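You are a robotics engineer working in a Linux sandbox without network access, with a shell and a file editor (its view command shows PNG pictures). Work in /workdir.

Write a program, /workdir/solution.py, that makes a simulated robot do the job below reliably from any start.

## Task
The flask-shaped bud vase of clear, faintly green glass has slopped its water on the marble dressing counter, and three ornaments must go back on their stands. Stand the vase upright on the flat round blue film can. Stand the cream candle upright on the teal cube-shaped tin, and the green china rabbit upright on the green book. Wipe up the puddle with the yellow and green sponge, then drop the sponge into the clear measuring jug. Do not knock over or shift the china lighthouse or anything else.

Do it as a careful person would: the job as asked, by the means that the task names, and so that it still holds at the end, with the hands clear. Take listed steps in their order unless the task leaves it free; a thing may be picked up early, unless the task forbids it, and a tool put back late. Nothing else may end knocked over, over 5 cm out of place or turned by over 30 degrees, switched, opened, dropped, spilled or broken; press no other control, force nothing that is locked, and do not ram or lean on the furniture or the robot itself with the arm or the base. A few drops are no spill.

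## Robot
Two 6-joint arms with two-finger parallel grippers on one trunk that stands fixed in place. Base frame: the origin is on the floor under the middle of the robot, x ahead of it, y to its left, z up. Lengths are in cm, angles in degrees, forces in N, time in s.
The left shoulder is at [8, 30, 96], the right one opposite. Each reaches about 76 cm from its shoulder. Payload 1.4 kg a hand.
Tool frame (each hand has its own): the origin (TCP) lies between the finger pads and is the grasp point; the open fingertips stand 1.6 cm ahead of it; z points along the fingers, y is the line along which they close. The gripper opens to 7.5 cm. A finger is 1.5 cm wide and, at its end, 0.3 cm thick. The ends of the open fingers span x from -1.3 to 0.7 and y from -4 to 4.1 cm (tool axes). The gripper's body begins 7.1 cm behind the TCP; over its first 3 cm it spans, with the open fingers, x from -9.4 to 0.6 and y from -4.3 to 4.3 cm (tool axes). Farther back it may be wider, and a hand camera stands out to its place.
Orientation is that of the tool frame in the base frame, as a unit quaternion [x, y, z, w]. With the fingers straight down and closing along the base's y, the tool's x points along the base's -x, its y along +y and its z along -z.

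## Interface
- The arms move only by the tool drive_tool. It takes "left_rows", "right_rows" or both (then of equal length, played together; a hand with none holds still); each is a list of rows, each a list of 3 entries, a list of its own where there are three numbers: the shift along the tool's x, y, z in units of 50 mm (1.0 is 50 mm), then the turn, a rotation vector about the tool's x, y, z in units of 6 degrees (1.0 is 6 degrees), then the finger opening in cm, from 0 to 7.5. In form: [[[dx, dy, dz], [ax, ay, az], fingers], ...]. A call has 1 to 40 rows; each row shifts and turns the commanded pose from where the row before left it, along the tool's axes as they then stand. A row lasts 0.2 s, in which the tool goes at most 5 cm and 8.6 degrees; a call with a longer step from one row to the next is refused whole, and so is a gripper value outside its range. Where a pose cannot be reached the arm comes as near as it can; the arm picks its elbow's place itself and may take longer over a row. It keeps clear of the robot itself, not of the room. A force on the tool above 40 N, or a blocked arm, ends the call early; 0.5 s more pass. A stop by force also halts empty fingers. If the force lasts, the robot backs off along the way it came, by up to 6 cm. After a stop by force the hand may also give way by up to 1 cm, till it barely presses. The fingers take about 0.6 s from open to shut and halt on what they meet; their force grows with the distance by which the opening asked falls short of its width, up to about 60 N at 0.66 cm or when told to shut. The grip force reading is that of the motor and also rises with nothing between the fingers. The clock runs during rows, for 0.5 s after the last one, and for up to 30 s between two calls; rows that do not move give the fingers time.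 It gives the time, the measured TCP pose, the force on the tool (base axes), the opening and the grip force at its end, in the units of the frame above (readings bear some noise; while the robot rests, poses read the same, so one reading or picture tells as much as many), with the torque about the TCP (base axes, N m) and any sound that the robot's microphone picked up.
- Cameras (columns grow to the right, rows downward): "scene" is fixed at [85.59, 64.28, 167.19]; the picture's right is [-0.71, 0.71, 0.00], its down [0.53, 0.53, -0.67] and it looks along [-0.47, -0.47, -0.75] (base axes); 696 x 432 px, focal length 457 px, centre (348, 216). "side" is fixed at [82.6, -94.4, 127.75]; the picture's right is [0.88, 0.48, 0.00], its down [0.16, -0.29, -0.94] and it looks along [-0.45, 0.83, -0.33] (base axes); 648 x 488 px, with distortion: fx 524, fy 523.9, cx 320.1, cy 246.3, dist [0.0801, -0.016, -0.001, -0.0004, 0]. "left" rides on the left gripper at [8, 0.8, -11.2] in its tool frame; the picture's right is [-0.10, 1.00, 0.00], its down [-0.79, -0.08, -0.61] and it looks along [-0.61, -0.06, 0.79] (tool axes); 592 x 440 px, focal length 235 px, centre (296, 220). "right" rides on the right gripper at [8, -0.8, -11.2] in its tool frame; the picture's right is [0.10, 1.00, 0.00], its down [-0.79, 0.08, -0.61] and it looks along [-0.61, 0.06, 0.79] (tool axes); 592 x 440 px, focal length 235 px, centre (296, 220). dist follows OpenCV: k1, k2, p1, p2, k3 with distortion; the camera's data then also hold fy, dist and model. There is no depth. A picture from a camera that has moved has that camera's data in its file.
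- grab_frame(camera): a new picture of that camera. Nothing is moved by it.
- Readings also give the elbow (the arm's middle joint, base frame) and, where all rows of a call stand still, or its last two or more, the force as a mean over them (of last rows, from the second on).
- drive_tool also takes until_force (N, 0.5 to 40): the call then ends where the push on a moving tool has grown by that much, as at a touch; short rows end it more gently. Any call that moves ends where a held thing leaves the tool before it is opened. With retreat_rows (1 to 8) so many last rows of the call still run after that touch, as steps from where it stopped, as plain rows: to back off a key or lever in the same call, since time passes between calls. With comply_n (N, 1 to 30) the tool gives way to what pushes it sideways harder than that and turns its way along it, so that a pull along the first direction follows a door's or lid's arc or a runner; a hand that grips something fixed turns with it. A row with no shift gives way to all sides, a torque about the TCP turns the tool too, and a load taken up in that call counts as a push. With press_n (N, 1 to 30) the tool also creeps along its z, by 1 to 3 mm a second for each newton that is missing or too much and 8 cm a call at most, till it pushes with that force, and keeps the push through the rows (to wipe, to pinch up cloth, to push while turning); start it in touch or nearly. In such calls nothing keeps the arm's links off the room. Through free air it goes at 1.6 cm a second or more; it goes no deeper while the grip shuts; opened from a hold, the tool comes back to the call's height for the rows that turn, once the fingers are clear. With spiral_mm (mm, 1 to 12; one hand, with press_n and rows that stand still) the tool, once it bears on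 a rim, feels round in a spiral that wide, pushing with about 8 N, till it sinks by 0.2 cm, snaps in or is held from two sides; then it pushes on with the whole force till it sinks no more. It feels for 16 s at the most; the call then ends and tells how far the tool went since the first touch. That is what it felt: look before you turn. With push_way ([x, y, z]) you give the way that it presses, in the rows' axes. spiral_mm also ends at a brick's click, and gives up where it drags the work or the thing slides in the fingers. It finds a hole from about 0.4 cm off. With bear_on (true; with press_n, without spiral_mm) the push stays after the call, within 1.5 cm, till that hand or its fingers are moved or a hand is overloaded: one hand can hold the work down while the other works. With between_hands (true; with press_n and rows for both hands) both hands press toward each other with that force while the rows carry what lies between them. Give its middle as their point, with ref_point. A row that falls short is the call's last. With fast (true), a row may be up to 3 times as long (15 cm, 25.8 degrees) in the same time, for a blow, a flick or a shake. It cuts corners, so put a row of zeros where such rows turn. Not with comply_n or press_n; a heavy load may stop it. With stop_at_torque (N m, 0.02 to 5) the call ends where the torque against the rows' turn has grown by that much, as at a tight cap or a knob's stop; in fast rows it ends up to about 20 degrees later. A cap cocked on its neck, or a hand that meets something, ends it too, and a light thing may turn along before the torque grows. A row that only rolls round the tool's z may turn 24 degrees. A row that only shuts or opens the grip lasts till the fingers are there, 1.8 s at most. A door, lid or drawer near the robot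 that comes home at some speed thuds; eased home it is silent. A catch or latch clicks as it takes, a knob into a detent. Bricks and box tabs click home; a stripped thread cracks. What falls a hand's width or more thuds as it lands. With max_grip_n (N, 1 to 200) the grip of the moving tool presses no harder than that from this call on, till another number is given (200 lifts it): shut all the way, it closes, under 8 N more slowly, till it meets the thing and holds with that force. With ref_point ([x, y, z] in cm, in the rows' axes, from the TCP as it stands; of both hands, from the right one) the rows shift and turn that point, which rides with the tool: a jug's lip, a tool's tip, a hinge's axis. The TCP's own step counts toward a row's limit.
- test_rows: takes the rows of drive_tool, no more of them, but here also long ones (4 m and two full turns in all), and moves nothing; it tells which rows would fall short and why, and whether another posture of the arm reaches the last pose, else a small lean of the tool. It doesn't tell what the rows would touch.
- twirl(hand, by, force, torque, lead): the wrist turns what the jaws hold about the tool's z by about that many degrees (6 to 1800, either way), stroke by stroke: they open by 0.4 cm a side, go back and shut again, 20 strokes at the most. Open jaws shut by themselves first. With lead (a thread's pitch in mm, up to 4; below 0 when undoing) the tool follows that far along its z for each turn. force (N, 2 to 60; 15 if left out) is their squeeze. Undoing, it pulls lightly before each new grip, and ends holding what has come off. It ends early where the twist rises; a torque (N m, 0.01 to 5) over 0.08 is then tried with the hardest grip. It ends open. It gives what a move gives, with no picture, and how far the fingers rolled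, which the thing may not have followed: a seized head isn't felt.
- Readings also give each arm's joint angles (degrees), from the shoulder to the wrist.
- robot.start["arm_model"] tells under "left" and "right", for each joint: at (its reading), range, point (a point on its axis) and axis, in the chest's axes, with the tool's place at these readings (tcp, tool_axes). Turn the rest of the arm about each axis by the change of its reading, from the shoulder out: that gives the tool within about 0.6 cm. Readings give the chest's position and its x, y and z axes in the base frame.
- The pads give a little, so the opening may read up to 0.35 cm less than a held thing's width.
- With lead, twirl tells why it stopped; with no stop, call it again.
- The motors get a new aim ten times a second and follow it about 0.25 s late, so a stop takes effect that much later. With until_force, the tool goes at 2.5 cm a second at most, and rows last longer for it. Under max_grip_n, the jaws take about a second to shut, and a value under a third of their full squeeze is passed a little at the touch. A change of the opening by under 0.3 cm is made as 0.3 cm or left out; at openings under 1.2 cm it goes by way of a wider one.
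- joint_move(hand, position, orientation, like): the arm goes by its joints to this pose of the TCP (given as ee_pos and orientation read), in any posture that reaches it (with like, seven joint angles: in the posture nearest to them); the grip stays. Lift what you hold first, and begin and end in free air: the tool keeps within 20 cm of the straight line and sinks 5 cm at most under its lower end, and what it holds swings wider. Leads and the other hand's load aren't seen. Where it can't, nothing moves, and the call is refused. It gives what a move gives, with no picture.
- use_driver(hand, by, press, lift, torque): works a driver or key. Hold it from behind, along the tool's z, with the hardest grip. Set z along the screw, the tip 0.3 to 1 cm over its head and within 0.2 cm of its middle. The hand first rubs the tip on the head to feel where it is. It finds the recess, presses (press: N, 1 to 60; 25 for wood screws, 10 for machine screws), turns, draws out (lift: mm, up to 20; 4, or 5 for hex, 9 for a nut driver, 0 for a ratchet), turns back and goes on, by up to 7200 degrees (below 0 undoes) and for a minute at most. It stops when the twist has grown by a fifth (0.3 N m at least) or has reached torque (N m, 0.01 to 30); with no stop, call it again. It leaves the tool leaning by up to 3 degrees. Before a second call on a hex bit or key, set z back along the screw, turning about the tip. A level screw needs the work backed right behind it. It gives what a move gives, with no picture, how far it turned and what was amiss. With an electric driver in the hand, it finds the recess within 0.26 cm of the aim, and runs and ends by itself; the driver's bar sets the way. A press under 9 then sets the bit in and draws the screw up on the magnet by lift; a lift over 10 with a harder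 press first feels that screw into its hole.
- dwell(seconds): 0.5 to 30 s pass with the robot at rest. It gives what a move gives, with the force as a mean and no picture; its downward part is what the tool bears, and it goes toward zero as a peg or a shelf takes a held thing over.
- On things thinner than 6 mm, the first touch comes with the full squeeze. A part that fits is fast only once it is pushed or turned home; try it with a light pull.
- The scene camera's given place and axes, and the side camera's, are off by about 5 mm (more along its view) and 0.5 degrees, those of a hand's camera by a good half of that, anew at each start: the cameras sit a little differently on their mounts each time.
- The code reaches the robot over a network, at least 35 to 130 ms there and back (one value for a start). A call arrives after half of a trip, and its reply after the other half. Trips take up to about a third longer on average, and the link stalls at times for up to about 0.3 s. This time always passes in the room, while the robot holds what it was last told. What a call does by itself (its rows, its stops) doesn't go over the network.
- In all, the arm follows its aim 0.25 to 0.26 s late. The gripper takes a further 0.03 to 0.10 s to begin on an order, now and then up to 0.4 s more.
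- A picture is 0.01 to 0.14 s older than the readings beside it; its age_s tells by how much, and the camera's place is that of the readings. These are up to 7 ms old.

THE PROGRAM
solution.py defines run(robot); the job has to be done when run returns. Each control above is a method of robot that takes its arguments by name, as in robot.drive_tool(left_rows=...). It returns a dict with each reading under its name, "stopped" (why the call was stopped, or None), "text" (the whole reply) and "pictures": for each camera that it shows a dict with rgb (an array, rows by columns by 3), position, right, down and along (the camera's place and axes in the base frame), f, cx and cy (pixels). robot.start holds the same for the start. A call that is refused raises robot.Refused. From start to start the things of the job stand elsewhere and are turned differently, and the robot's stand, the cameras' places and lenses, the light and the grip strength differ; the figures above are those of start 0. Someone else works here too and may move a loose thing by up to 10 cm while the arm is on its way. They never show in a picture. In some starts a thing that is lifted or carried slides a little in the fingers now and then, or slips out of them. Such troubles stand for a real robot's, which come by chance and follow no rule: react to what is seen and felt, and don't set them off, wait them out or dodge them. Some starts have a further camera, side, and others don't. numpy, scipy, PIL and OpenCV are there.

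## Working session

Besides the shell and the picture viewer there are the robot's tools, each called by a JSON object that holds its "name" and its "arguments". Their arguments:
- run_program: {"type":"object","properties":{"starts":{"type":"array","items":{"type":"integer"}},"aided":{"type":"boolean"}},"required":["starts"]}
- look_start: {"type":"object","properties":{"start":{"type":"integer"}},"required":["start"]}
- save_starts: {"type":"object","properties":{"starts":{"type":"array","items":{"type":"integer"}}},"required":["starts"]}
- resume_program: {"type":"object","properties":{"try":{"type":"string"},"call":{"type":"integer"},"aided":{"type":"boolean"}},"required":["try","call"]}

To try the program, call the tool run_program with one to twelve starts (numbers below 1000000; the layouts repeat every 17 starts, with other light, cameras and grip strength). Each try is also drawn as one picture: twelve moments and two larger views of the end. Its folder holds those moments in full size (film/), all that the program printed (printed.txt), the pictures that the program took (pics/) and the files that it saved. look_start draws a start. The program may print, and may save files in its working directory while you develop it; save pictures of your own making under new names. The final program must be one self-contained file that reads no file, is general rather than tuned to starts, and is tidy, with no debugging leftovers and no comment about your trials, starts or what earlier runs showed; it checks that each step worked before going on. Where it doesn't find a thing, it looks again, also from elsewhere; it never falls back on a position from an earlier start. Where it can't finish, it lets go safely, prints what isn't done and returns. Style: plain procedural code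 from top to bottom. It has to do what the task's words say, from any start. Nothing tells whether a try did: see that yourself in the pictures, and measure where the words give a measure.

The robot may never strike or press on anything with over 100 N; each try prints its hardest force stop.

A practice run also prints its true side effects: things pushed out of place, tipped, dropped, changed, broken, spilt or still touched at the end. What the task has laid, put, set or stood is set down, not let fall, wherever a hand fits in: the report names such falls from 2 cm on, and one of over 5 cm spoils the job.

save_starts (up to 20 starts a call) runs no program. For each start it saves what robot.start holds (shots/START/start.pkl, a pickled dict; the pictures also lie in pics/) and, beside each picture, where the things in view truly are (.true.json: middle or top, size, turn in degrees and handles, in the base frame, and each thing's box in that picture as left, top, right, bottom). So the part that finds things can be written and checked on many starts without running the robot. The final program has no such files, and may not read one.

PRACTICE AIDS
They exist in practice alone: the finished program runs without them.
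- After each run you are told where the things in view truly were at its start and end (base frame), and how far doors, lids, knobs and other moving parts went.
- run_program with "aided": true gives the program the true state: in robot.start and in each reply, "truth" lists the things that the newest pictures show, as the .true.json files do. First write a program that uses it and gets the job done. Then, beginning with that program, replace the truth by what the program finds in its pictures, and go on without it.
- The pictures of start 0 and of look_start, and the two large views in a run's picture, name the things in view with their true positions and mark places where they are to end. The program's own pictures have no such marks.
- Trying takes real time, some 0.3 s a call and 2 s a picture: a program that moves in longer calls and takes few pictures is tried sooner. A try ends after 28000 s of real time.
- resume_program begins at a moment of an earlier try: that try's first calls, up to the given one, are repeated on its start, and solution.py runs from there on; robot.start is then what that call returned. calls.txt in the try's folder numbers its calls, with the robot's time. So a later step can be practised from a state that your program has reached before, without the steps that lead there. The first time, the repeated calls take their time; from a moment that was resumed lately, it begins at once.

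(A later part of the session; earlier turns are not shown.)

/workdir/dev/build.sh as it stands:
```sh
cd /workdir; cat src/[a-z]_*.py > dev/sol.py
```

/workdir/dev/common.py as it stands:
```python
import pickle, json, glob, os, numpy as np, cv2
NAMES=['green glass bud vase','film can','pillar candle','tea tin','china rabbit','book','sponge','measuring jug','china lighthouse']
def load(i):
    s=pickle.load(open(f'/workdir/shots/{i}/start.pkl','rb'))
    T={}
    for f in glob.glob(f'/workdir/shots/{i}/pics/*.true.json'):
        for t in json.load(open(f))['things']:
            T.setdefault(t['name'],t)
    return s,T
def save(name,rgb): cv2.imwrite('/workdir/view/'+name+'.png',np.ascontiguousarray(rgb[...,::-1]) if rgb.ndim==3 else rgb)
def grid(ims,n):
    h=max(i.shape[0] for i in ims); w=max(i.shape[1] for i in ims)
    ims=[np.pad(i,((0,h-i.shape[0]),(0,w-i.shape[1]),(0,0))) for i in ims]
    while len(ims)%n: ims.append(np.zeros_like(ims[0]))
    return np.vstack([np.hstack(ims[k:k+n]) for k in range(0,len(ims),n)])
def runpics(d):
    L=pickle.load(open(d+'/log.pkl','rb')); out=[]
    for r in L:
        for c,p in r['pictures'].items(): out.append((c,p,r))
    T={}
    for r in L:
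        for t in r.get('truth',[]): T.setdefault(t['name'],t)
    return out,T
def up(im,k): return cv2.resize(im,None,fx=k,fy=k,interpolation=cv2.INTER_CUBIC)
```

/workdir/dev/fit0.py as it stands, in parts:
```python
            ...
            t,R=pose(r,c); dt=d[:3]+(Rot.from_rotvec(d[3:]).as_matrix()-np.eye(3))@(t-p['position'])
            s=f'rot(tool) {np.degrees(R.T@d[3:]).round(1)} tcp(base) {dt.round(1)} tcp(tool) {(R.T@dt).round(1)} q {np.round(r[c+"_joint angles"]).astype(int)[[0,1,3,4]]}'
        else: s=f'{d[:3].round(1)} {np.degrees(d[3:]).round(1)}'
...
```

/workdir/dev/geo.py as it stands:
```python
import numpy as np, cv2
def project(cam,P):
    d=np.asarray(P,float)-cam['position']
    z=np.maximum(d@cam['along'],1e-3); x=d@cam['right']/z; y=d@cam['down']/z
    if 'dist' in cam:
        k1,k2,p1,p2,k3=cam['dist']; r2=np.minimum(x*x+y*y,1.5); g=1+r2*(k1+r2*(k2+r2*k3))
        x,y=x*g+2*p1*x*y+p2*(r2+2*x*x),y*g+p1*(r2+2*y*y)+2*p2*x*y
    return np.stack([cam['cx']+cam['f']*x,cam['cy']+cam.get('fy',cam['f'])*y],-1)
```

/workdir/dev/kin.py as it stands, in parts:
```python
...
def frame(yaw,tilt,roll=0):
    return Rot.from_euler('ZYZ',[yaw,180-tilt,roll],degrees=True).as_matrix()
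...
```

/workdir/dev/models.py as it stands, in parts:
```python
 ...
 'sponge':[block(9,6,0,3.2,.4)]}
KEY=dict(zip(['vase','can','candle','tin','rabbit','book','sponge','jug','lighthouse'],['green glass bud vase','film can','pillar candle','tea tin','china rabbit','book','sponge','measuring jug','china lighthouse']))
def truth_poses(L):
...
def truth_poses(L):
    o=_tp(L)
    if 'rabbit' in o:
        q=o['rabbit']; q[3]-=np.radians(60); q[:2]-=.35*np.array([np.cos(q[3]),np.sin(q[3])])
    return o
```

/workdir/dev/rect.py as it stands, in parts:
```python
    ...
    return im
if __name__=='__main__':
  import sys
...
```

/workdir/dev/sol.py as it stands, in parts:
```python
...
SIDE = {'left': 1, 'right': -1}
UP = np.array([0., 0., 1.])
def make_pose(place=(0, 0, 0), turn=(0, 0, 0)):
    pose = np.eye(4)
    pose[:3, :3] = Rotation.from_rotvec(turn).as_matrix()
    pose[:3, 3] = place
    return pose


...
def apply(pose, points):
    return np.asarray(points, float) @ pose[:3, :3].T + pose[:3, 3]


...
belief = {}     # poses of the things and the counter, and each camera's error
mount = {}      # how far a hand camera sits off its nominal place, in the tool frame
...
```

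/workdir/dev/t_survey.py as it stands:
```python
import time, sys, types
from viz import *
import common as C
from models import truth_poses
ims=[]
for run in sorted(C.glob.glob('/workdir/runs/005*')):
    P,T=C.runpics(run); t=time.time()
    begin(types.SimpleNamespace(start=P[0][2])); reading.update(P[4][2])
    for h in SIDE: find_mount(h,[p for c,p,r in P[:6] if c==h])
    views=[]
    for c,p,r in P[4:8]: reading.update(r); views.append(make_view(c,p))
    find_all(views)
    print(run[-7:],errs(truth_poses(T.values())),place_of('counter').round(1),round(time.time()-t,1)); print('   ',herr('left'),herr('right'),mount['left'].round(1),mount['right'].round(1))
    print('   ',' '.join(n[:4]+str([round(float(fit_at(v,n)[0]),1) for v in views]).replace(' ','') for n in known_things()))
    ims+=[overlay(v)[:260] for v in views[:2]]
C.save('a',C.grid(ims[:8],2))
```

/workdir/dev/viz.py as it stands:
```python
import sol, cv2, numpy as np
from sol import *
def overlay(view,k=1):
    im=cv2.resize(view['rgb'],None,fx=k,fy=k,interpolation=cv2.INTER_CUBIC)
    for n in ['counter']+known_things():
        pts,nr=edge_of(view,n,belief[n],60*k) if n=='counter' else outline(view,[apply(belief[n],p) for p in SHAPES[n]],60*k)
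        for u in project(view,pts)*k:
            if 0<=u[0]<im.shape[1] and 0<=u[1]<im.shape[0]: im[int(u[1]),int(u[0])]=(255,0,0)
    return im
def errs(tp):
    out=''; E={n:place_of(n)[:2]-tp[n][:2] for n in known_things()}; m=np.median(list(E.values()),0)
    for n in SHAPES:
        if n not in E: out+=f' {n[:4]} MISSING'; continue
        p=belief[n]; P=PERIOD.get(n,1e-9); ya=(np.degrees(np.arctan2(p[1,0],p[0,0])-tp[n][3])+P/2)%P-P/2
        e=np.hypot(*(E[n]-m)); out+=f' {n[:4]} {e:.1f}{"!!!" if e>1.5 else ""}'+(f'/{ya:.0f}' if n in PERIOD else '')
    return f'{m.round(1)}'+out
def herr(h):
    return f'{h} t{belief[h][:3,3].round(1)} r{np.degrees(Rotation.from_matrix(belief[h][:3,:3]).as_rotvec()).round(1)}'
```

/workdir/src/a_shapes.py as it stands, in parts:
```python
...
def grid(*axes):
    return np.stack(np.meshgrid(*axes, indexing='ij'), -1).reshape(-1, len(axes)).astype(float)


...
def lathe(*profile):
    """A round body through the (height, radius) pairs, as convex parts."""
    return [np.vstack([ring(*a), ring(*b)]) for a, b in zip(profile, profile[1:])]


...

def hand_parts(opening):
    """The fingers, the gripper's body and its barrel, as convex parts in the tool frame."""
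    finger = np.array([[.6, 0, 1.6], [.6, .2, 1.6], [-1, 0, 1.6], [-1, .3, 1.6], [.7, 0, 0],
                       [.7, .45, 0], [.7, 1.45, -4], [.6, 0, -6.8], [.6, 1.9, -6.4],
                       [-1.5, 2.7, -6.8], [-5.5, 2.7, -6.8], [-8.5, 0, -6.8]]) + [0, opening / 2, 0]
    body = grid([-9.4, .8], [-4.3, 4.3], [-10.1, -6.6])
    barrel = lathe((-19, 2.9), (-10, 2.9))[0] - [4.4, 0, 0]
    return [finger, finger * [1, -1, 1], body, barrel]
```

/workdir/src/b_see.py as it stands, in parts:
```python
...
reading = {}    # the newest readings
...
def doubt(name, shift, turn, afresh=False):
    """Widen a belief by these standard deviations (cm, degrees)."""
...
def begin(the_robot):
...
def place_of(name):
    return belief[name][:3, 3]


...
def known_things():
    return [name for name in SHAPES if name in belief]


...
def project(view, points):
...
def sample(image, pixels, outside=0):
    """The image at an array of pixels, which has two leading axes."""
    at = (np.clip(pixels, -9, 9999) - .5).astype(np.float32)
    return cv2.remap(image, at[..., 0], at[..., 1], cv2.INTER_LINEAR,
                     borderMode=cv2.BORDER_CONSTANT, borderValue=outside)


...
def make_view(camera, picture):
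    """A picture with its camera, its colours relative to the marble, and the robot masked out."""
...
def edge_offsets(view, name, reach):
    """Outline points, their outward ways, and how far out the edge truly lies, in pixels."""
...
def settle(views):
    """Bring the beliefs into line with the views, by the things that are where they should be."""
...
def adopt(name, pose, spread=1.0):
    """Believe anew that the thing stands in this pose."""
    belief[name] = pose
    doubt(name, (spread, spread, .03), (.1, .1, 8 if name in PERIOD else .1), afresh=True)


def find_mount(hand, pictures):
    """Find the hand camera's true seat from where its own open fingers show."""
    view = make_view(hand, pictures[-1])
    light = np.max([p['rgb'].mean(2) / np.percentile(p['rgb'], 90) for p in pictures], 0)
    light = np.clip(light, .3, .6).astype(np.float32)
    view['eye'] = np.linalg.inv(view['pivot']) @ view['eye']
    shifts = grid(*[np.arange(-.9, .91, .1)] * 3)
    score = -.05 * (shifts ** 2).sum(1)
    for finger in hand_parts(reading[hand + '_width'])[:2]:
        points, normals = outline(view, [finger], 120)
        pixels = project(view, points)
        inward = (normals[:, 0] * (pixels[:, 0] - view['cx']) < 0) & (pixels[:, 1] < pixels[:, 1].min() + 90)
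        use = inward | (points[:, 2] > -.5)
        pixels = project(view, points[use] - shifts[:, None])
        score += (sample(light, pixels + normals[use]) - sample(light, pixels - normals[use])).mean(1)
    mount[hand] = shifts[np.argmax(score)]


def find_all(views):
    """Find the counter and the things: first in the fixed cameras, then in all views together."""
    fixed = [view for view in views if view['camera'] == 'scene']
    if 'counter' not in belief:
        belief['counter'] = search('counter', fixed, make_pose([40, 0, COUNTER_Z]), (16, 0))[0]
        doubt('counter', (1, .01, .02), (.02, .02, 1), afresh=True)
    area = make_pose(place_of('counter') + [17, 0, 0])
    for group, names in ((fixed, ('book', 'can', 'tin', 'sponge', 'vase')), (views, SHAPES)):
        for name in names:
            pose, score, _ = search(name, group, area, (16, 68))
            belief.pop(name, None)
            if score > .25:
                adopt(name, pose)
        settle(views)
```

View /workdir/view/a.png

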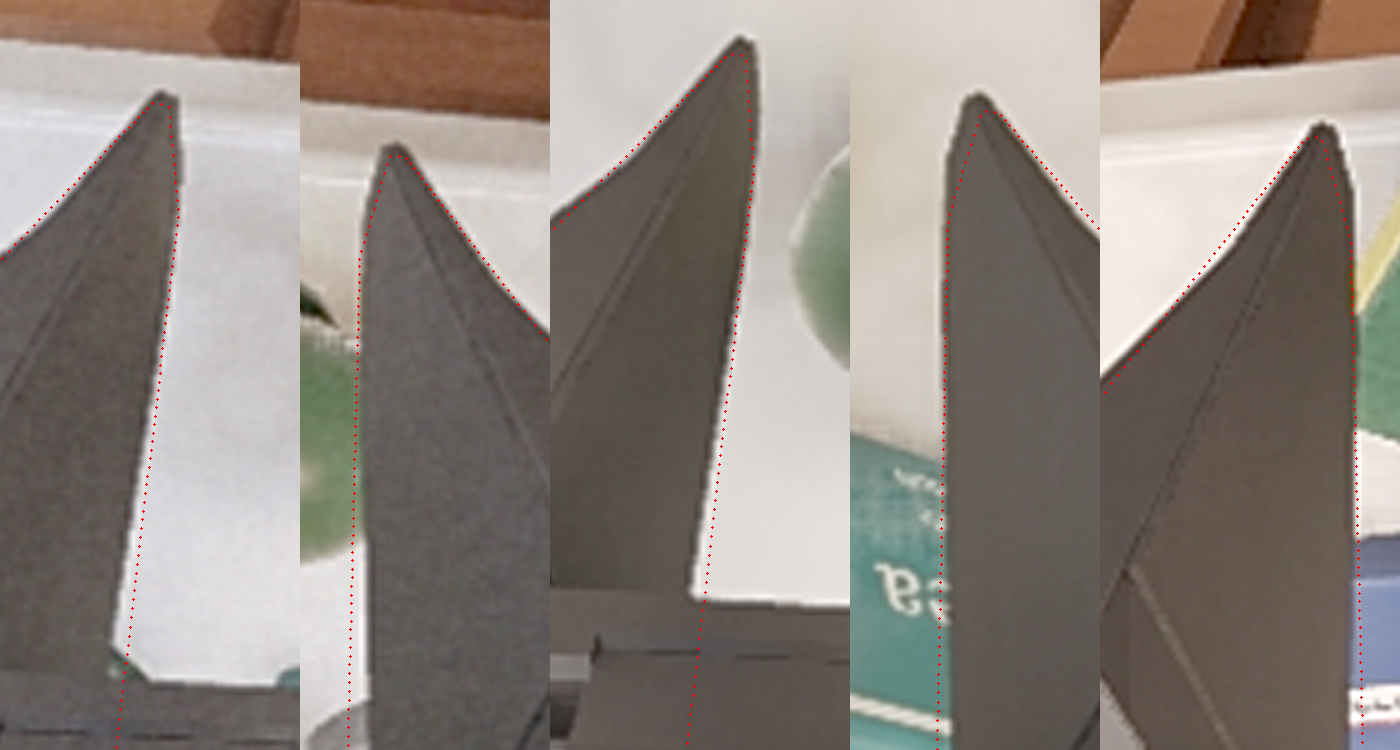

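```bash
cd /workdir/dev; cat > t.py <<'E'
import types
from viz import *
import common as C
from scipy.optimize import least_squares
def poly(q):
    return np.array([[q[0],0,-5.5],[q[1],0,.8],[q[2],0,1.6],[q[3],.03,1.6],[.5,q[4],1.6],[.6,q[5],-1.0],[.6,q[6],-2.5],[.6,q[7],-4]])
def pts(q,s):
    V=(poly(q)+[0,3.745,0])*[1,s,1]; X=[];D=[]
    for a,b,n in zip(V,V[1:],(12,3,3,2,6,4,4)):
        t=(np.arange(n)+.5)/n; X.append(a+t[:,None]*(b-a)); D.append(np.tile(b-a,(n,1)))
    return np.vstack(X),np.vstack(D)
def pn(v,q,m):
    U=[];N=[]
    for s in (1,-1):
        X,D=pts(q,s); u=project(v,X-m); d=project(v,X-m+.01*D)-u; U.append(u); N.append(s*d[:,::-1]*[1,-1]/np.linalg.norm(d,axis=1,keepdims=True))
    return np.vstack(U),np.vstack(N)
V=[];M=[]
for h in SIDE:
  for i in range(34):
    s,T=C.load(i); begin(types.SimpleNamespace(start=s)); p=s['pictures'][h]; v=make_view(h,p); v['eye']=v['seat']; find_mount(h,[p]); V.append(v); M.append(mount[h]-[-.1,0,.5])
M=np.array(M); q=np.array([-7,-1.3,-.6,.4,.2,.6,1.,1.5])
for it in range(6):
    obs=[]
    for v,m in zip(V,M):
        U,N=pn(v,q,m); t=np.arange(-6,6.1,.25); L=sample(v['rgb'].mean(2).astype(np.float32),U[:,None]+t[None,:,None]*N[:,None])
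        G=np.maximum(np.diff(L,axis=1),0)**4; e=(G*(t[1:]+t[:-1])/2).sum(1)/(G.sum(1)+1e-9); ok=(L[:,-1]-L[:,0])>50
        obs.append((U+e[:,None]*N,N,ok))
    def res(v,o,q,m): return ((pn(v,q,m)[0]-o[0])*o[1]).sum(1)*o[2]
    for k,(v,o) in enumerate(zip(V,obs)): M[k]=least_squares(lambda m:np.r_[res(v,o,q,m),m/.3],M[k],loss='cauchy').x
    print(M.mean(0).round(2),M.std(0).round(2),end=' '); M-=M.mean(0)
    r=least_squares(lambda q:np.concatenate([res(v,o,q,m) for v,o,m in zip(V,obs,M)]),q,loss='cauchy'); q=r.x
    print(q.round(2),np.median(np.abs(r.fun[r.fun!=0])).round(2),(r.fun!=0).mean().round(2))
E
python t.py
```

```text
[-0.17 -0.01  0.15] [0.27 0.2  0.28] [-5.54 -1.16 -0.36  0.47  0.3   0.67  1.22  1.83] 0.36 0.64
[-0.01 -0.01  0.05] [0.25 0.18 0.26] [-5.48 -1.16 -0.32  0.44  0.3   0.66  1.23  1.88] 0.27 0.7
[-0.02 -0.01  0.07] [0.26 0.18 0.28] [-5.43 -1.13 -0.26  0.42  0.31  0.66  1.23  1.88] 0.25 0.71
[-0.01 -0.01  0.04] [0.26 0.18 0.28] [-5.43 -1.13 -0.24  0.41  0.31  0.66  1.23  1.88] 0.24 0.71
[-0.01 -0.01  0.04] [0.26 0.18 0.28] [-5.43 -1.13 -0.24  0.41  0.31  0.66  1.23  1.88] 0.24 0.71
[-0.01 -0.01  0.04] [0.26 0.18 0.28] [-5.44 -1.13 -0.24  0.41  0.3   0.66  1.23  1.88] 0.24 0.71
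```

```bash
cd /workdir/src; python - <<'E'
s=open('a_shapes.py').read()
i=s.index('def hand_parts')
s=s[:i]+'''# An open finger's outline as its own camera sees it, in the tool frame, from its inner face.
FINGER_EDGE = np.array([[-5.44, 0, -5.5], [-1.13, 0, .8], [-.24, 0, 1.6], [.41, .03, 1.6], [.5, .3, 1.6],
                        [.6, .66, -1], [.6, 1.23, -2.5], [.6, 1.88, -4]])


def hand_parts(opening):
    """The fingers, the gripper's body and its barrel, as convex parts in the tool frame."""
    root = [[.7, 0, 0], [.6, 0, -6.8], [.6, 1.9, -6.4], [-1.5, 2.7, -6.8], [-5.5, 2.7, -6.8], [-8, 0, -6.8]]
    finger = np.vstack([FINGER_EDGE, root]) + [0, opening / 2, 0]
    body = grid([-9.4, .8], [-4.3, 4.3], [-10.1, -6.6])
    barrel = lathe((-19, 2.9), (-10, 2.9))[0] - [4.4, 0, 0]
    return [finger, finger * [1, -1, 1], body, barrel]


'''
open('a_shapes.py','w').write(s)
s=open('b_see.py').read()
i=s.index('def find_mount'); j=s.index('def find_all')
s=s[:i]+'''def find_mount(hand, pictures):
    """Find the hand camera's true seat from where its own open fingers show."""
    view = make_view(hand, pictures[-1])
    view['eye'] = view['seat']
    light = np.mean([p['rgb'].mean(2) / np.percentile(p['rgb'], 90) for p in pictures], 0).astype(np.float32)
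    shifts = grid(*[np.arange(-.9, .91, .075)] * 3)
    score = -.02 * (shifts ** 2).sum(1)
    for side in (1, -1):
        corners = (FINGER_EDGE + [0, reading[hand + '_width'] / 2, 0]) * [1, side, 1]
        for a, b, count in zip(corners, corners[1:], (10, 3, 3, 2, 6, 4, 4)):
            along = project(view, b) - project(view, a)
            outward = side * along[::-1] * [1, -1] / np.linalg.norm(along)
            pixels = project(view, np.linspace(a, b, 2 * count + 1)[1::2] - shifts[:, None])
            score += (sample(light, pixels + outward) - sample(light, pixels - outward)).sum(1) / 64
    mount[hand] = shifts[np.argmax(score)]


'''+s[j:]
open('b_see.py','w').write(s)
E
cd ../dev; sh build.sh; python t_survey.py
```

```text
_start1 [ 0.1 -0.1] book 0.5/0 can 0.2 tin 0.3/0 spon 0.3/-0 rabb 0.3/1 vase 0.1 cand 0.1 ligh 0.3 jug 0.4 [44.2  0.  81. ] 8.2
    left t[ 0.6  0.1 -0.2] r[ 0.7 -6.   0.4] right t[-0.1 -0.3 -0.7] r[-2.4  0.1 -7. ] [ 0.1 -0.2 -0.2] [-0.2 -0.   0.3]
    book[0.6,0.8,0.6,0.9] can[0.8,0.9,0.8,0.9] tin[0.9,0.5,0.7,1.0] spon[1.0,0.8,1.0,0.7] rabb[0.5,0.6,0.8,0.6] vase[0.8,0.9,0.9,0.8] cand[0.7,0.7,0.6,0.6] ligh[0.4,0.4,0.6,0.6] jug[0.7,0.7,1.0,0.6]
start10 [ 0.  -0.1] book 0.8/-0 can 0.2 tin 0.4/-1 spon 0.4/-2 rabb 0.4/1 vase 0.1 cand 0.1 ligh 0.2 jug 0.5 [44. -0. 81.] 9.1
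    left t[0.7 0.2 0.4] r[ 1.9 -1.6 -1.6] right t[ 0.3 -0.1 -1.1] r[-0.3  0.9  2.2] [-0.   0.4  0.4] [-0.8 -0.2  0.7]
    book[0.6,0.7,0.6,0.8] can[0.8,0.7,0.8,0.9] tin[1.0,1.0,0.8,0.8] spon[1.0,0.9,1.0,0.7] rabb[0.4,0.5,0.5,0.6] vase[0.7,0.7,0.7,1.0] cand[0.7,0.8,0.6,0.4] ligh[0.4,0.5,0.7,0.5] jug[0.7,0.6,0.7,0.7]
start15 [0.3 1.2] book 0.9/-1 can 0.3 tin 0.3/-0 spon 0.2/-2 rabb 0.5/1 vase 0.0 cand 0.1 ligh 0.0 jug 0.4 [34.4  0.  81. ] 9.4
    left t[0.4 1.5 0.2] r[ 0.9 -1.4  0.2] right t[ 0.1  1.  -0.6] r[ 0.6 -3.9  0.3] [-0.   0.2  0.4] [-0.1  0.1 -0.1]
    book[0.4,1.0,0.6,0.5] can[0.8,1.0,0.8,0.9] tin[0.9,1.0,0.7,0.9] spon[1.0,0.9,1.0,0.8] rabb[0.5,0.6,0.6,0.5] vase[0.9,0.9,1.0,0.8] cand[0.7,0.7,0.7,0.6] ligh[0.5,0.5,0.7,0.5] jug[0.8,0.7,0.9,0.6]
_start2 [-0.5  0.2] book 0.6/0 can 0.3 tin 0.3/1 spon 0.5/2 rabb 0.4/-1 vase 0.0 cand 0.2 ligh 0.3 jug 0.8 [43.5  0.  81. ] 10.8
    left t[ 1.4  0.9 -0.2] r[-1.7  2.9 -3.6] right t[ 0.1 -0.2 -1.3] r[ 1.8  0.7 -1.8] [-0.1 -0.2  0.1] [-0.3 -0.  -0.2]
    book[0.8,0.7,0.9,0.0] can[0.9,0.7,0.8,0.7] tin[1.0,1.0,0.7,0.2] spon[1.0,0.8,0.9,0.8] rabb[0.5,0.7,0.8,0.7] vase[0.8,1.0,0.8,0.4] cand[0.7,0.6,0.4,0.7] ligh[0.4,0.2,0.7,0.8] jug[0.7,0.6,0.7,0.7]
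_start3 [0.5 0.3] book 0.7/-1 can 0.2 tin 0.4/-1 spon 0.1/0 rabb 0.5/1 vase 0.0 cand 0.1 ligh 0.4 jug 0.4 [39.7 -0.  81. ] 11.7
    left t[ 0.5 -0.  -0. ] r[ 2.6 -6.5  1.4] right t[-0.2  0.1 -0.6] r[ 0.8 -2.2  3.7] [ 0.4 -0.  -0.1] [-0.5 -0.2 -0.2]
    book[0.7,0.8,0.9,0.5] can[0.8,0.9,0.8,0.7] tin[0.6,0.9,1.0,0.9] spon[1.0,0.9,0.7,0.9] rabb[0.5,0.7,0.5,0.6] vase[1.0,0.9,0.9,0.9] cand[0.7,0.6,0.5,0.5] ligh[0.4,0.0,0.3,0.8] jug[0.7,0.8,0.6,0.7]
_start7 [0.2 1.1] book 0.7/-1 can 0.3 tin 0.5/-0 spon 0.4/-3 rabb 0.2/80 vase 0.2 cand 0.1 ligh MISSING jug 0.1 [34.3 -0.  81. ] 9.7
    left t[ 0.6  1.5 -0.1] r[-0.4 -1.1 -0.4] right t[ 0.1  1.1 -0.8] r[-0.2 -3.5  1.1] [ 0.3  0.1 -0.3] [-0.2  0.1 -0.2]
    book[0.8,0.8,0.9,0.7] can[0.9,0.9,0.6,0.4] tin[0.9,1.0,0.8,0.9] spon[1.0,0.9,0.9,0.7] rabb[0.5,0.4,0.5,0.6] vase[0.8,0.5,0.9,0.9] cand[0.7,0.6,0.3,0.3] jug[0.7,0.9,0.6,0.5]
```

View /workdir/view/a.png

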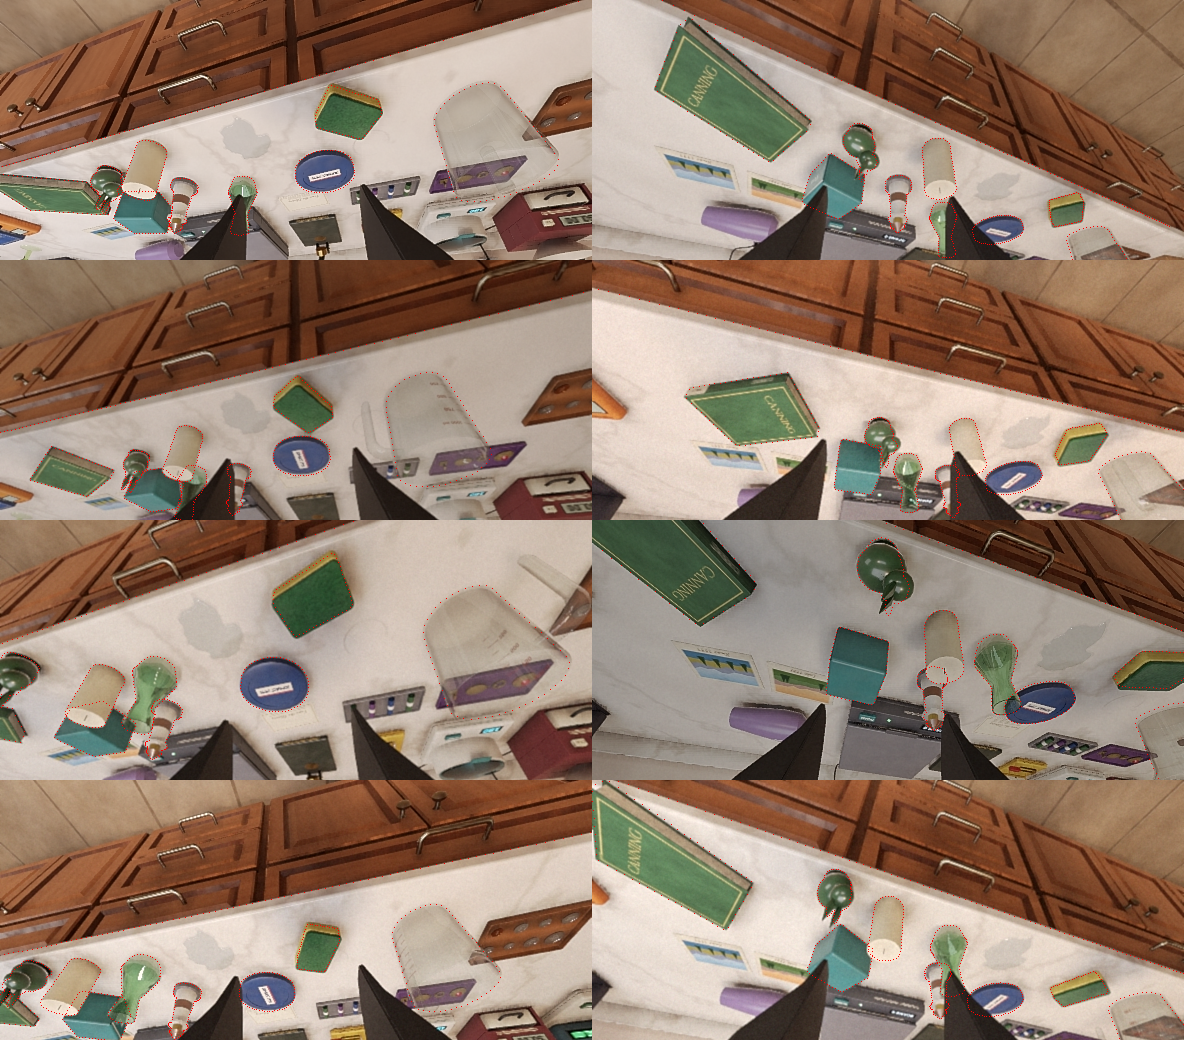

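```bash
cd /workdir/dev; cat > calib.py <<'E'
import types, pickle
from viz import *
import common as C
from models import truth_poses
from collections import defaultdict
def set_truth(tp,edge):
    for n,q in tp.items():
        belief[n]=make_pose([q[0],q[1],81],UP*q[3]); doubt(n,(.05,.05,.02),(.1,.1,.5),afresh=True)
    adopt('rabbit',belief['rabbit'],.3)
    belief['counter']=make_pose([edge,0,81]); doubt('counter',(.3,.01,.01),.02,afresh=True)
if __name__=='__main__':
  R=defaultdict(list); keep=[]
  for run in sorted(C.glob.glob('/workdir/runs/005*')):
    P,T=C.runpics(run); tp=truth_poses(T.values()); edge=T['photo scanner scan key']['centre'][0]-31
    begin(types.SimpleNamespace(start=P[0][2])); reading.update(P[4][2])
    for h in SIDE: find_mount(h,[p for c,p,r in P[:6] if c==h])
    set_truth(tp,edge)
    for i,(c,p,r) in enumerate(P[4:]):
        if c not in SIDE: continue
        reading.update(r); t2=truth_poses(r['truth'])
        if any(np.hypot(*(t2[n][:2]-tp[n][:2]))>1 for n in t2): tp.update(t2); set_truth(tp,edge)
        doubt(c,.6,1.5); v=make_view(c,p); settle([v])
        if run[-1] in '13' : print(run[-7:],i,herr(c),np.round(r[c+'_joint angles']).astype(int)[[0,1,3,4]])
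        for n in ['counter']+known_things():
            if n in('jug','lighthouse'): continue
            X,N,o,s=edge_offsets(v,n,.45)
            if len(X)>5: R[n].append(np.c_[apply(np.linalg.inv(belief[n]),X),o,s,np.full(len(o),v['eye'][0,3]<edge)])
        keep.append((v['eye'].copy(),p,dict(belief),v['robot']))
    print(place_of('counter')[0]-edge, (place_of('rabbit')[:2]-tp['rabbit'][:2]).round(2))
  for n,a in R.items():
    a=np.vstack(a); z=a[:,2]; out=''
    if n=='counter': print(n,[np.median(a[a[:,5]==k,3]/a[a[:,5]==k,4]).round(2) for k in (0,1)]); continue
    for lo,hi in zip([-1,.6,2,4,6,8,9.5,12],[.6,2,4,6,8,9.5,12,14]):
        m=(z>lo)&(z<=hi)
        if m.sum()>20: out+=f' z<{hi}: {np.median(a[m,3]/a[m,4]):.2f}'
    print(n,out,'mad px',np.median(np.abs(a[:,3])).round(2))
  pickle.dump(keep,open('keep.pkl','wb'))
E
python calib.py
```

```text
_start1 0 left t[ 0.2 -0.2 -0.4] r[ 0.4 -5.3  0.1] [12 -4 85 79]
_start1 1 right t[-0.4  0.1 -0.4] r[-2.3  0.3 -7.1] [12 -3 83 80]
_start1 4 left t[0.4 1.1 0.5] r[ 0.1 -5.9  0.1] [-26   1  84  76]
_start1 5 right t[ 0.1 -0.2 -0.6] r[-2.  -0.9 -6.8] [-26   2  82  78]
_start1 6 left t[0.4 1.  0.2] r[ 1.9 -6.3 -0.6] [-21  37  44  63]
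_start1 7 left t[0.8 0.5 0.8] r[ 2.  -7.1  0.2] [ 2 38 48 81]
_start1 8 left t[-0.1 -0.3 -1.3] r[-0.3 -4.8  0.1] [ 7 42 43 60]
_start1 9 left t[-1.  -1.4 -2.9] r[-1.5 -5.6  0. ] [26 49 34 54]
_start1 10 left t[ 0.7 -0.8  0.8] r[-0.7 -5.8  0.4] [30 24 70 81]
_start1 12 right t[ 0.1 -0.5 -0.3] r[-2.6 -0.7 -7. ] [-15  44  38  82]
_start1 13 right t[-0.  -0.3 -0.2] r[-2.5 -0.4 -7.2] [ 9 41 46 81]
_start1 14 right t[ 0.1 -0.1 -0.6] r[-1.8 -0.4 -7.2] [ 6 44 38 67]
_start1 15 right t[-0.1 -0.2 -0.1] r[-2.1 -0.3 -7.1] [26 39 46 79]
_start1 16 right t[ 0.3 -0.5 -1. ] r[-1.3 -0.6 -8. ] [30 45 43 39]
0.12420043748183929 [-0.23 -0.03]
0.17519442334675972 [-0.06 -0.05]
0.08647100976649824 [-0.18 -0.24]
0.12441738809717151 [-0.17 -0.01]
_start3 0 left t[ 0.2 -0.6 -0.4] r[ 2.5 -5.2  1. ] [12 -4 84 79]
_start3 1 right t[ 0.1  0.2 -0.5] r[ 0.7 -2.1  3.6] [13 -4 84 79]
_start3 4 left t[0.7 0.4 0.9] r[ 2.9 -7.3  0.6] [-25   0  85  76]
_start3 5 right t[ 0.1 -0.1 -0.6] r[ 1.7 -1.8  3.7] [-25   0  85  76]
_start3 6 left t[ 0.7  2.  -0.2] r[ 4.8 -6.1  0.3] [-14  32  48  75]
_start3 7 left t[ 0.2 -0.1  0.6] r[ 3.2 -5.6  0.9] [ 6 29 63 84]
_start3 8 left t[ 0.4  0.3 -1.3] r[ 3.2 -7.   0.2] [14 42 39 72]
_start3 9 left t[ 0.1 -1.2 -0.7] r[ 1.3 -4.8  1.5] [37 38 46 67]
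_start3 10 left t[ 0.8 -1.1  1. ] r[ 1.4 -6.8  1.4] [31 25 68 82]
_start3 12 right t[-0.1  0.2 -0.3] r[ 1.4 -1.9  3.5] [-27  43  39  78]
_start3 13 right t[ 0.1  0.2 -0. ] r[ 1.1 -2.5  3.7] [-2 33 61 82]
_start3 14 right t[ 0.1  0.2 -0.4] r[ 1.3 -2.5  4. ] [ 5 43 32 84]
_start3 15 right t[ 0.2  0.5 -0.2] r[ 1.  -2.6  3.4] [20 35 52 81]
_start3 16 right t[ 0.1  0.7 -0.2] r[ 1.3 -2.5  3.4] [33 41 38 81]
0.18030915579851126 [-0.2  -0.07]
0.03203264425140162 [-0.27 -0.11]
counter [np.float64(nan), np.float64(0.01)]
book  z<0.6: -0.03 z<2: -0.15 z<4: -0.00 mad px 0.2
can  z<0.6: -0.16 z<2: -0.08 mad px 0.76
tin  z<0.6: -0.06 z<2: -0.08 z<4: -0.07 z<6: -0.07 z<8: -0.02 mad px 0.35
sponge  z<0.6: 0.22 z<2: 0.10 z<4: 0.11 mad px 1.07
rabbit  z<0.6: -0.10 z<2: 0.09 z<4: 0.01 z<6: -0.01 z<8: -0.02 z<9.5: 0.03 z<12: -0.14 mad px 0.86
vase  z<0.6: -0.13 z<2: -0.10 z<4: -0.14 z<6: -0.17 z<8: -0.10 z<9.5: -0.01 z<12: -0.03 z<14: -0.06 mad px 0.76
candle  z<0.6: 0.01 z<2: -0.01 z<4: -0.01 z<6: -0.00 z<8: -0.00 z<9.5: -0.01 z<12: -0.01 mad px 0.23
numpy/_core/fromnumeric.py:3860: RuntimeWarning: Mean of empty slice.
  return _methods._mean(a, axis=axis, dtype=dtype,
numpy/_core/_methods.py:144: RuntimeWarning: invalid value encountered in scalar divide
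  ret = ret.dtype.type(ret / rcount)
```

```bash
cd /workdir; ls; ls dev src runs view | head -100
```

```text
dev
pics
runs
shots
solution.py
src
start0
view
dev:
build.sh
calib.py
common.py
fit0.py
gather.py
geo.py
good.pkl
keep.pkl
kin.py
models.py
rect.py
sol.py
stats.py
t.py
t_scene.py
t_survey.py
viz.py

runs:
003_start0
004_start0
005_start1
005_start10
005_start15
005_start2
005_start3
005_start7

src:
a_shapes.py
b_see.py

view:
a.png
b.png
sc0.png
sc1.png
sc2.png
```

```bash
cd /workdir; cat src/a_shapes.py
```

```text
"""Stand three ornaments on their stands, wipe up the puddle, drop the sponge in the jug.

Lengths are in cm. A pose is a 4 x 4 matrix; a thing's own origin is the middle of its foot.
The things are found by fitting the outlines of their known shapes to the pictures. The same
fit tells where each camera truly is, and so how far a hand lies from where its motors say.
"""
import cv2
import numpy as np
from scipy.spatial.transform import Rotation

# ---------------------------------------------------------------- geometry

SIDE = {'left': 1, 'right': -1}
UP = np.array([0., 0., 1.])


def make_pose(place=(0, 0, 0), turn=(0, 0, 0)):
    pose = np.eye(4)
    pose[:3, :3] = Rotation.from_rotvec(turn).as_matrix()
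    pose[:3, 3] = place
    return pose


def tool_pose(place, heading, tilt):
    """Fingers tilted from straight down toward the heading, closing on a level line."""
    pose = make_pose(place)
    pose[:3, :3] = Rotation.from_euler('ZY', [heading, 180 - tilt], degrees=True).as_matrix()
    return pose


def shifted(pose, by):
    return make_pose(by) @ pose


def apply(pose, points):
    return np.asarray(points, float) @ pose[:3, :3].T + pose[:3, 3]


def turn_between(a, b):
    """The rotation vector from pose a to pose b, in a's axes."""
    return Rotation.from_matrix(a[:3, :3].T @ b[:3, :3]).as_rotvec()


def between(a, b, step=2.0, turn_step=5.0):
    """Poses on the straight way from a (left out) to b."""
    shift, turn = b[:3, 3] - a[:3, 3], turn_between(a, b)
    n = int(max(1, np.ceil(np.linalg.norm(shift) / step),
                np.ceil(np.degrees(np.linalg.norm(turn)) / turn_step)))
    return [shifted(a @ make_pose(turn=turn * k / n), shift * k / n) for k in range(1, n + 1)]


def grid(*axes):
    return np.stack(np.meshgrid(*axes, indexing='ij'), -1).reshape(-1, len(axes)).astype(float)


def ring(z, radius, n=28):
    angle = np.arange(n) * 2 * np.pi / n
    return np.c_[radius * np.cos(angle), radius * np.sin(angle), np.full(n, z)]


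def lathe(*profile):
    """A round body through the (height, radius) pairs, as convex parts."""
    return [np.vstack([ring(*a), ring(*b)]) for a, b in zip(profile, profile[1:])]


def egg(middle, radii):
    rings = [ring(np.sin(t), np.cos(t), 18) for t in np.radians(np.arange(-80, 81, 20))]
    return [np.vstack(rings) * radii + middle]


def block(size, rounding):
    corners, half = grid([-1, 1], [-1, 1], [-1, 1]), np.array(size) / 2
    ways = grid([0, 1], [0, 1], [0, 1])[1:]
    return [np.vstack([corners * (half - rounding * (1 - w / np.linalg.norm(w))) for w in ways])
            + [0, 0, half[2]]]


# ---------------------------------------------------------------- the things of the job

COUNTER_Z = 81.0
COUNTER_THICKNESS = 3.0
SHAPES = {
    'book': block((12.5, 18, 2.5), .05),
    'can': lathe((0, 6.6), (1.9, 6.6)),
    'tin': block((9, 9, 8), .5),
    'sponge': block((9, 6, 3.2), .5),
    'rabbit': (lathe((0, 2.2), (.4, 2.2)) + egg((0, 0, 2.7), (2.9, 2.35, 2.5))
               + egg((1.8, 0, 6), (1.8, 1.5, 1.6))
               + egg((1.4, .7, 8.4), (.4, .4, 1.7)) + egg((1.4, -.7, 8.4), (.4, .4, 1.7))),
    'vase': lathe((0, 2.6), (3, 3.4), (8.5, 1.4), (13, 2)),
    'candle': lathe((0, 2.6), (10, 2.6)),
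    'lighthouse': lathe((0, 3), (1.2, 3), (1.3, 2.1), (9.2, 1.4), (9.6, 2), (9.7, 1),
                        (11.2, 1.4), (12.7, .1)),
    'jug': lathe((0, 5), (14.5, 5.9)),
}
HEIGHT = {name: np.vstack(parts)[:, 2].max() for name, parts in SHAPES.items()}
GIRTH = {name: np.abs(np.vstack(parts)[:, :2]).max(0).min() for name, parts in SHAPES.items()}
# The lighthouse is white like the marble, so it is known by its brown band, lamp and roof.
PAINTED = dict(SHAPES, lighthouse=lathe((4.2, 1.85), (5.6, 1.7))
               + lathe((9.7, 1), (11.1, 1), (11.2, 1.4), (12.7, .1)))
# The turn, in degrees, after which a thing looks the same again.
PERIOD = {'book': 180, 'tin': 90, 'sponge': 180, 'rabbit': 360}
# Colours, with the marble as white: ranges of hue, of saturation and of log brightness.
PAINTS = {
    'book': [((190, 262), (.13, 2), (-2.5, -.25))],
    'can': [((75, 140), (.12, 2), (-2.5, 0))],
    'tin': [((160, 197), (.14, 2), (-2.5, 0))],
    'sponge': [((200, 296), (.3, 3), (-2.5, 0))],
    'rabbit': [((195, 280), (.08, 2), (-3, -.55))],
    'vase': [((200, 265), (.07, .6), (-.9, .3))],
    'candle': [((268, 305), (.045, .36), (-.65, .3))],
    'lighthouse': [((275, 340), (.22, 2), (-1.8, -.1))],
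}


# An open finger's outline as its own camera sees it, in the tool frame, from its inner face.
FINGER_EDGE = np.array([[-5.44, 0, -5.5], [-1.13, 0, .8], [-.24, 0, 1.6], [.41, .03, 1.6], [.5, .3, 1.6],
                        [.6, .66, -1], [.6, 1.23, -2.5], [.6, 1.88, -4]])


def hand_parts(opening):
    """The fingers, the gripper's body and its barrel, as convex parts in the tool frame."""
    root = [[.7, 0, 0], [.6, 0, -6.8], [.6, 1.9, -6.4], [-1.5, 2.7, -6.8], [-5.5, 2.7, -6.8], [-8, 0, -6.8]]
    finger = np.vstack([FINGER_EDGE, root]) + [0, opening / 2, 0]
    body = grid([-9.4, .8], [-4.3, 4.3], [-10.1, -6.6])
    barrel = lathe((-19, 2.9), (-10, 2.9))[0] - [4.4, 0, 0]
    return [finger, finger * [1, -1, 1], body, barrel]
```

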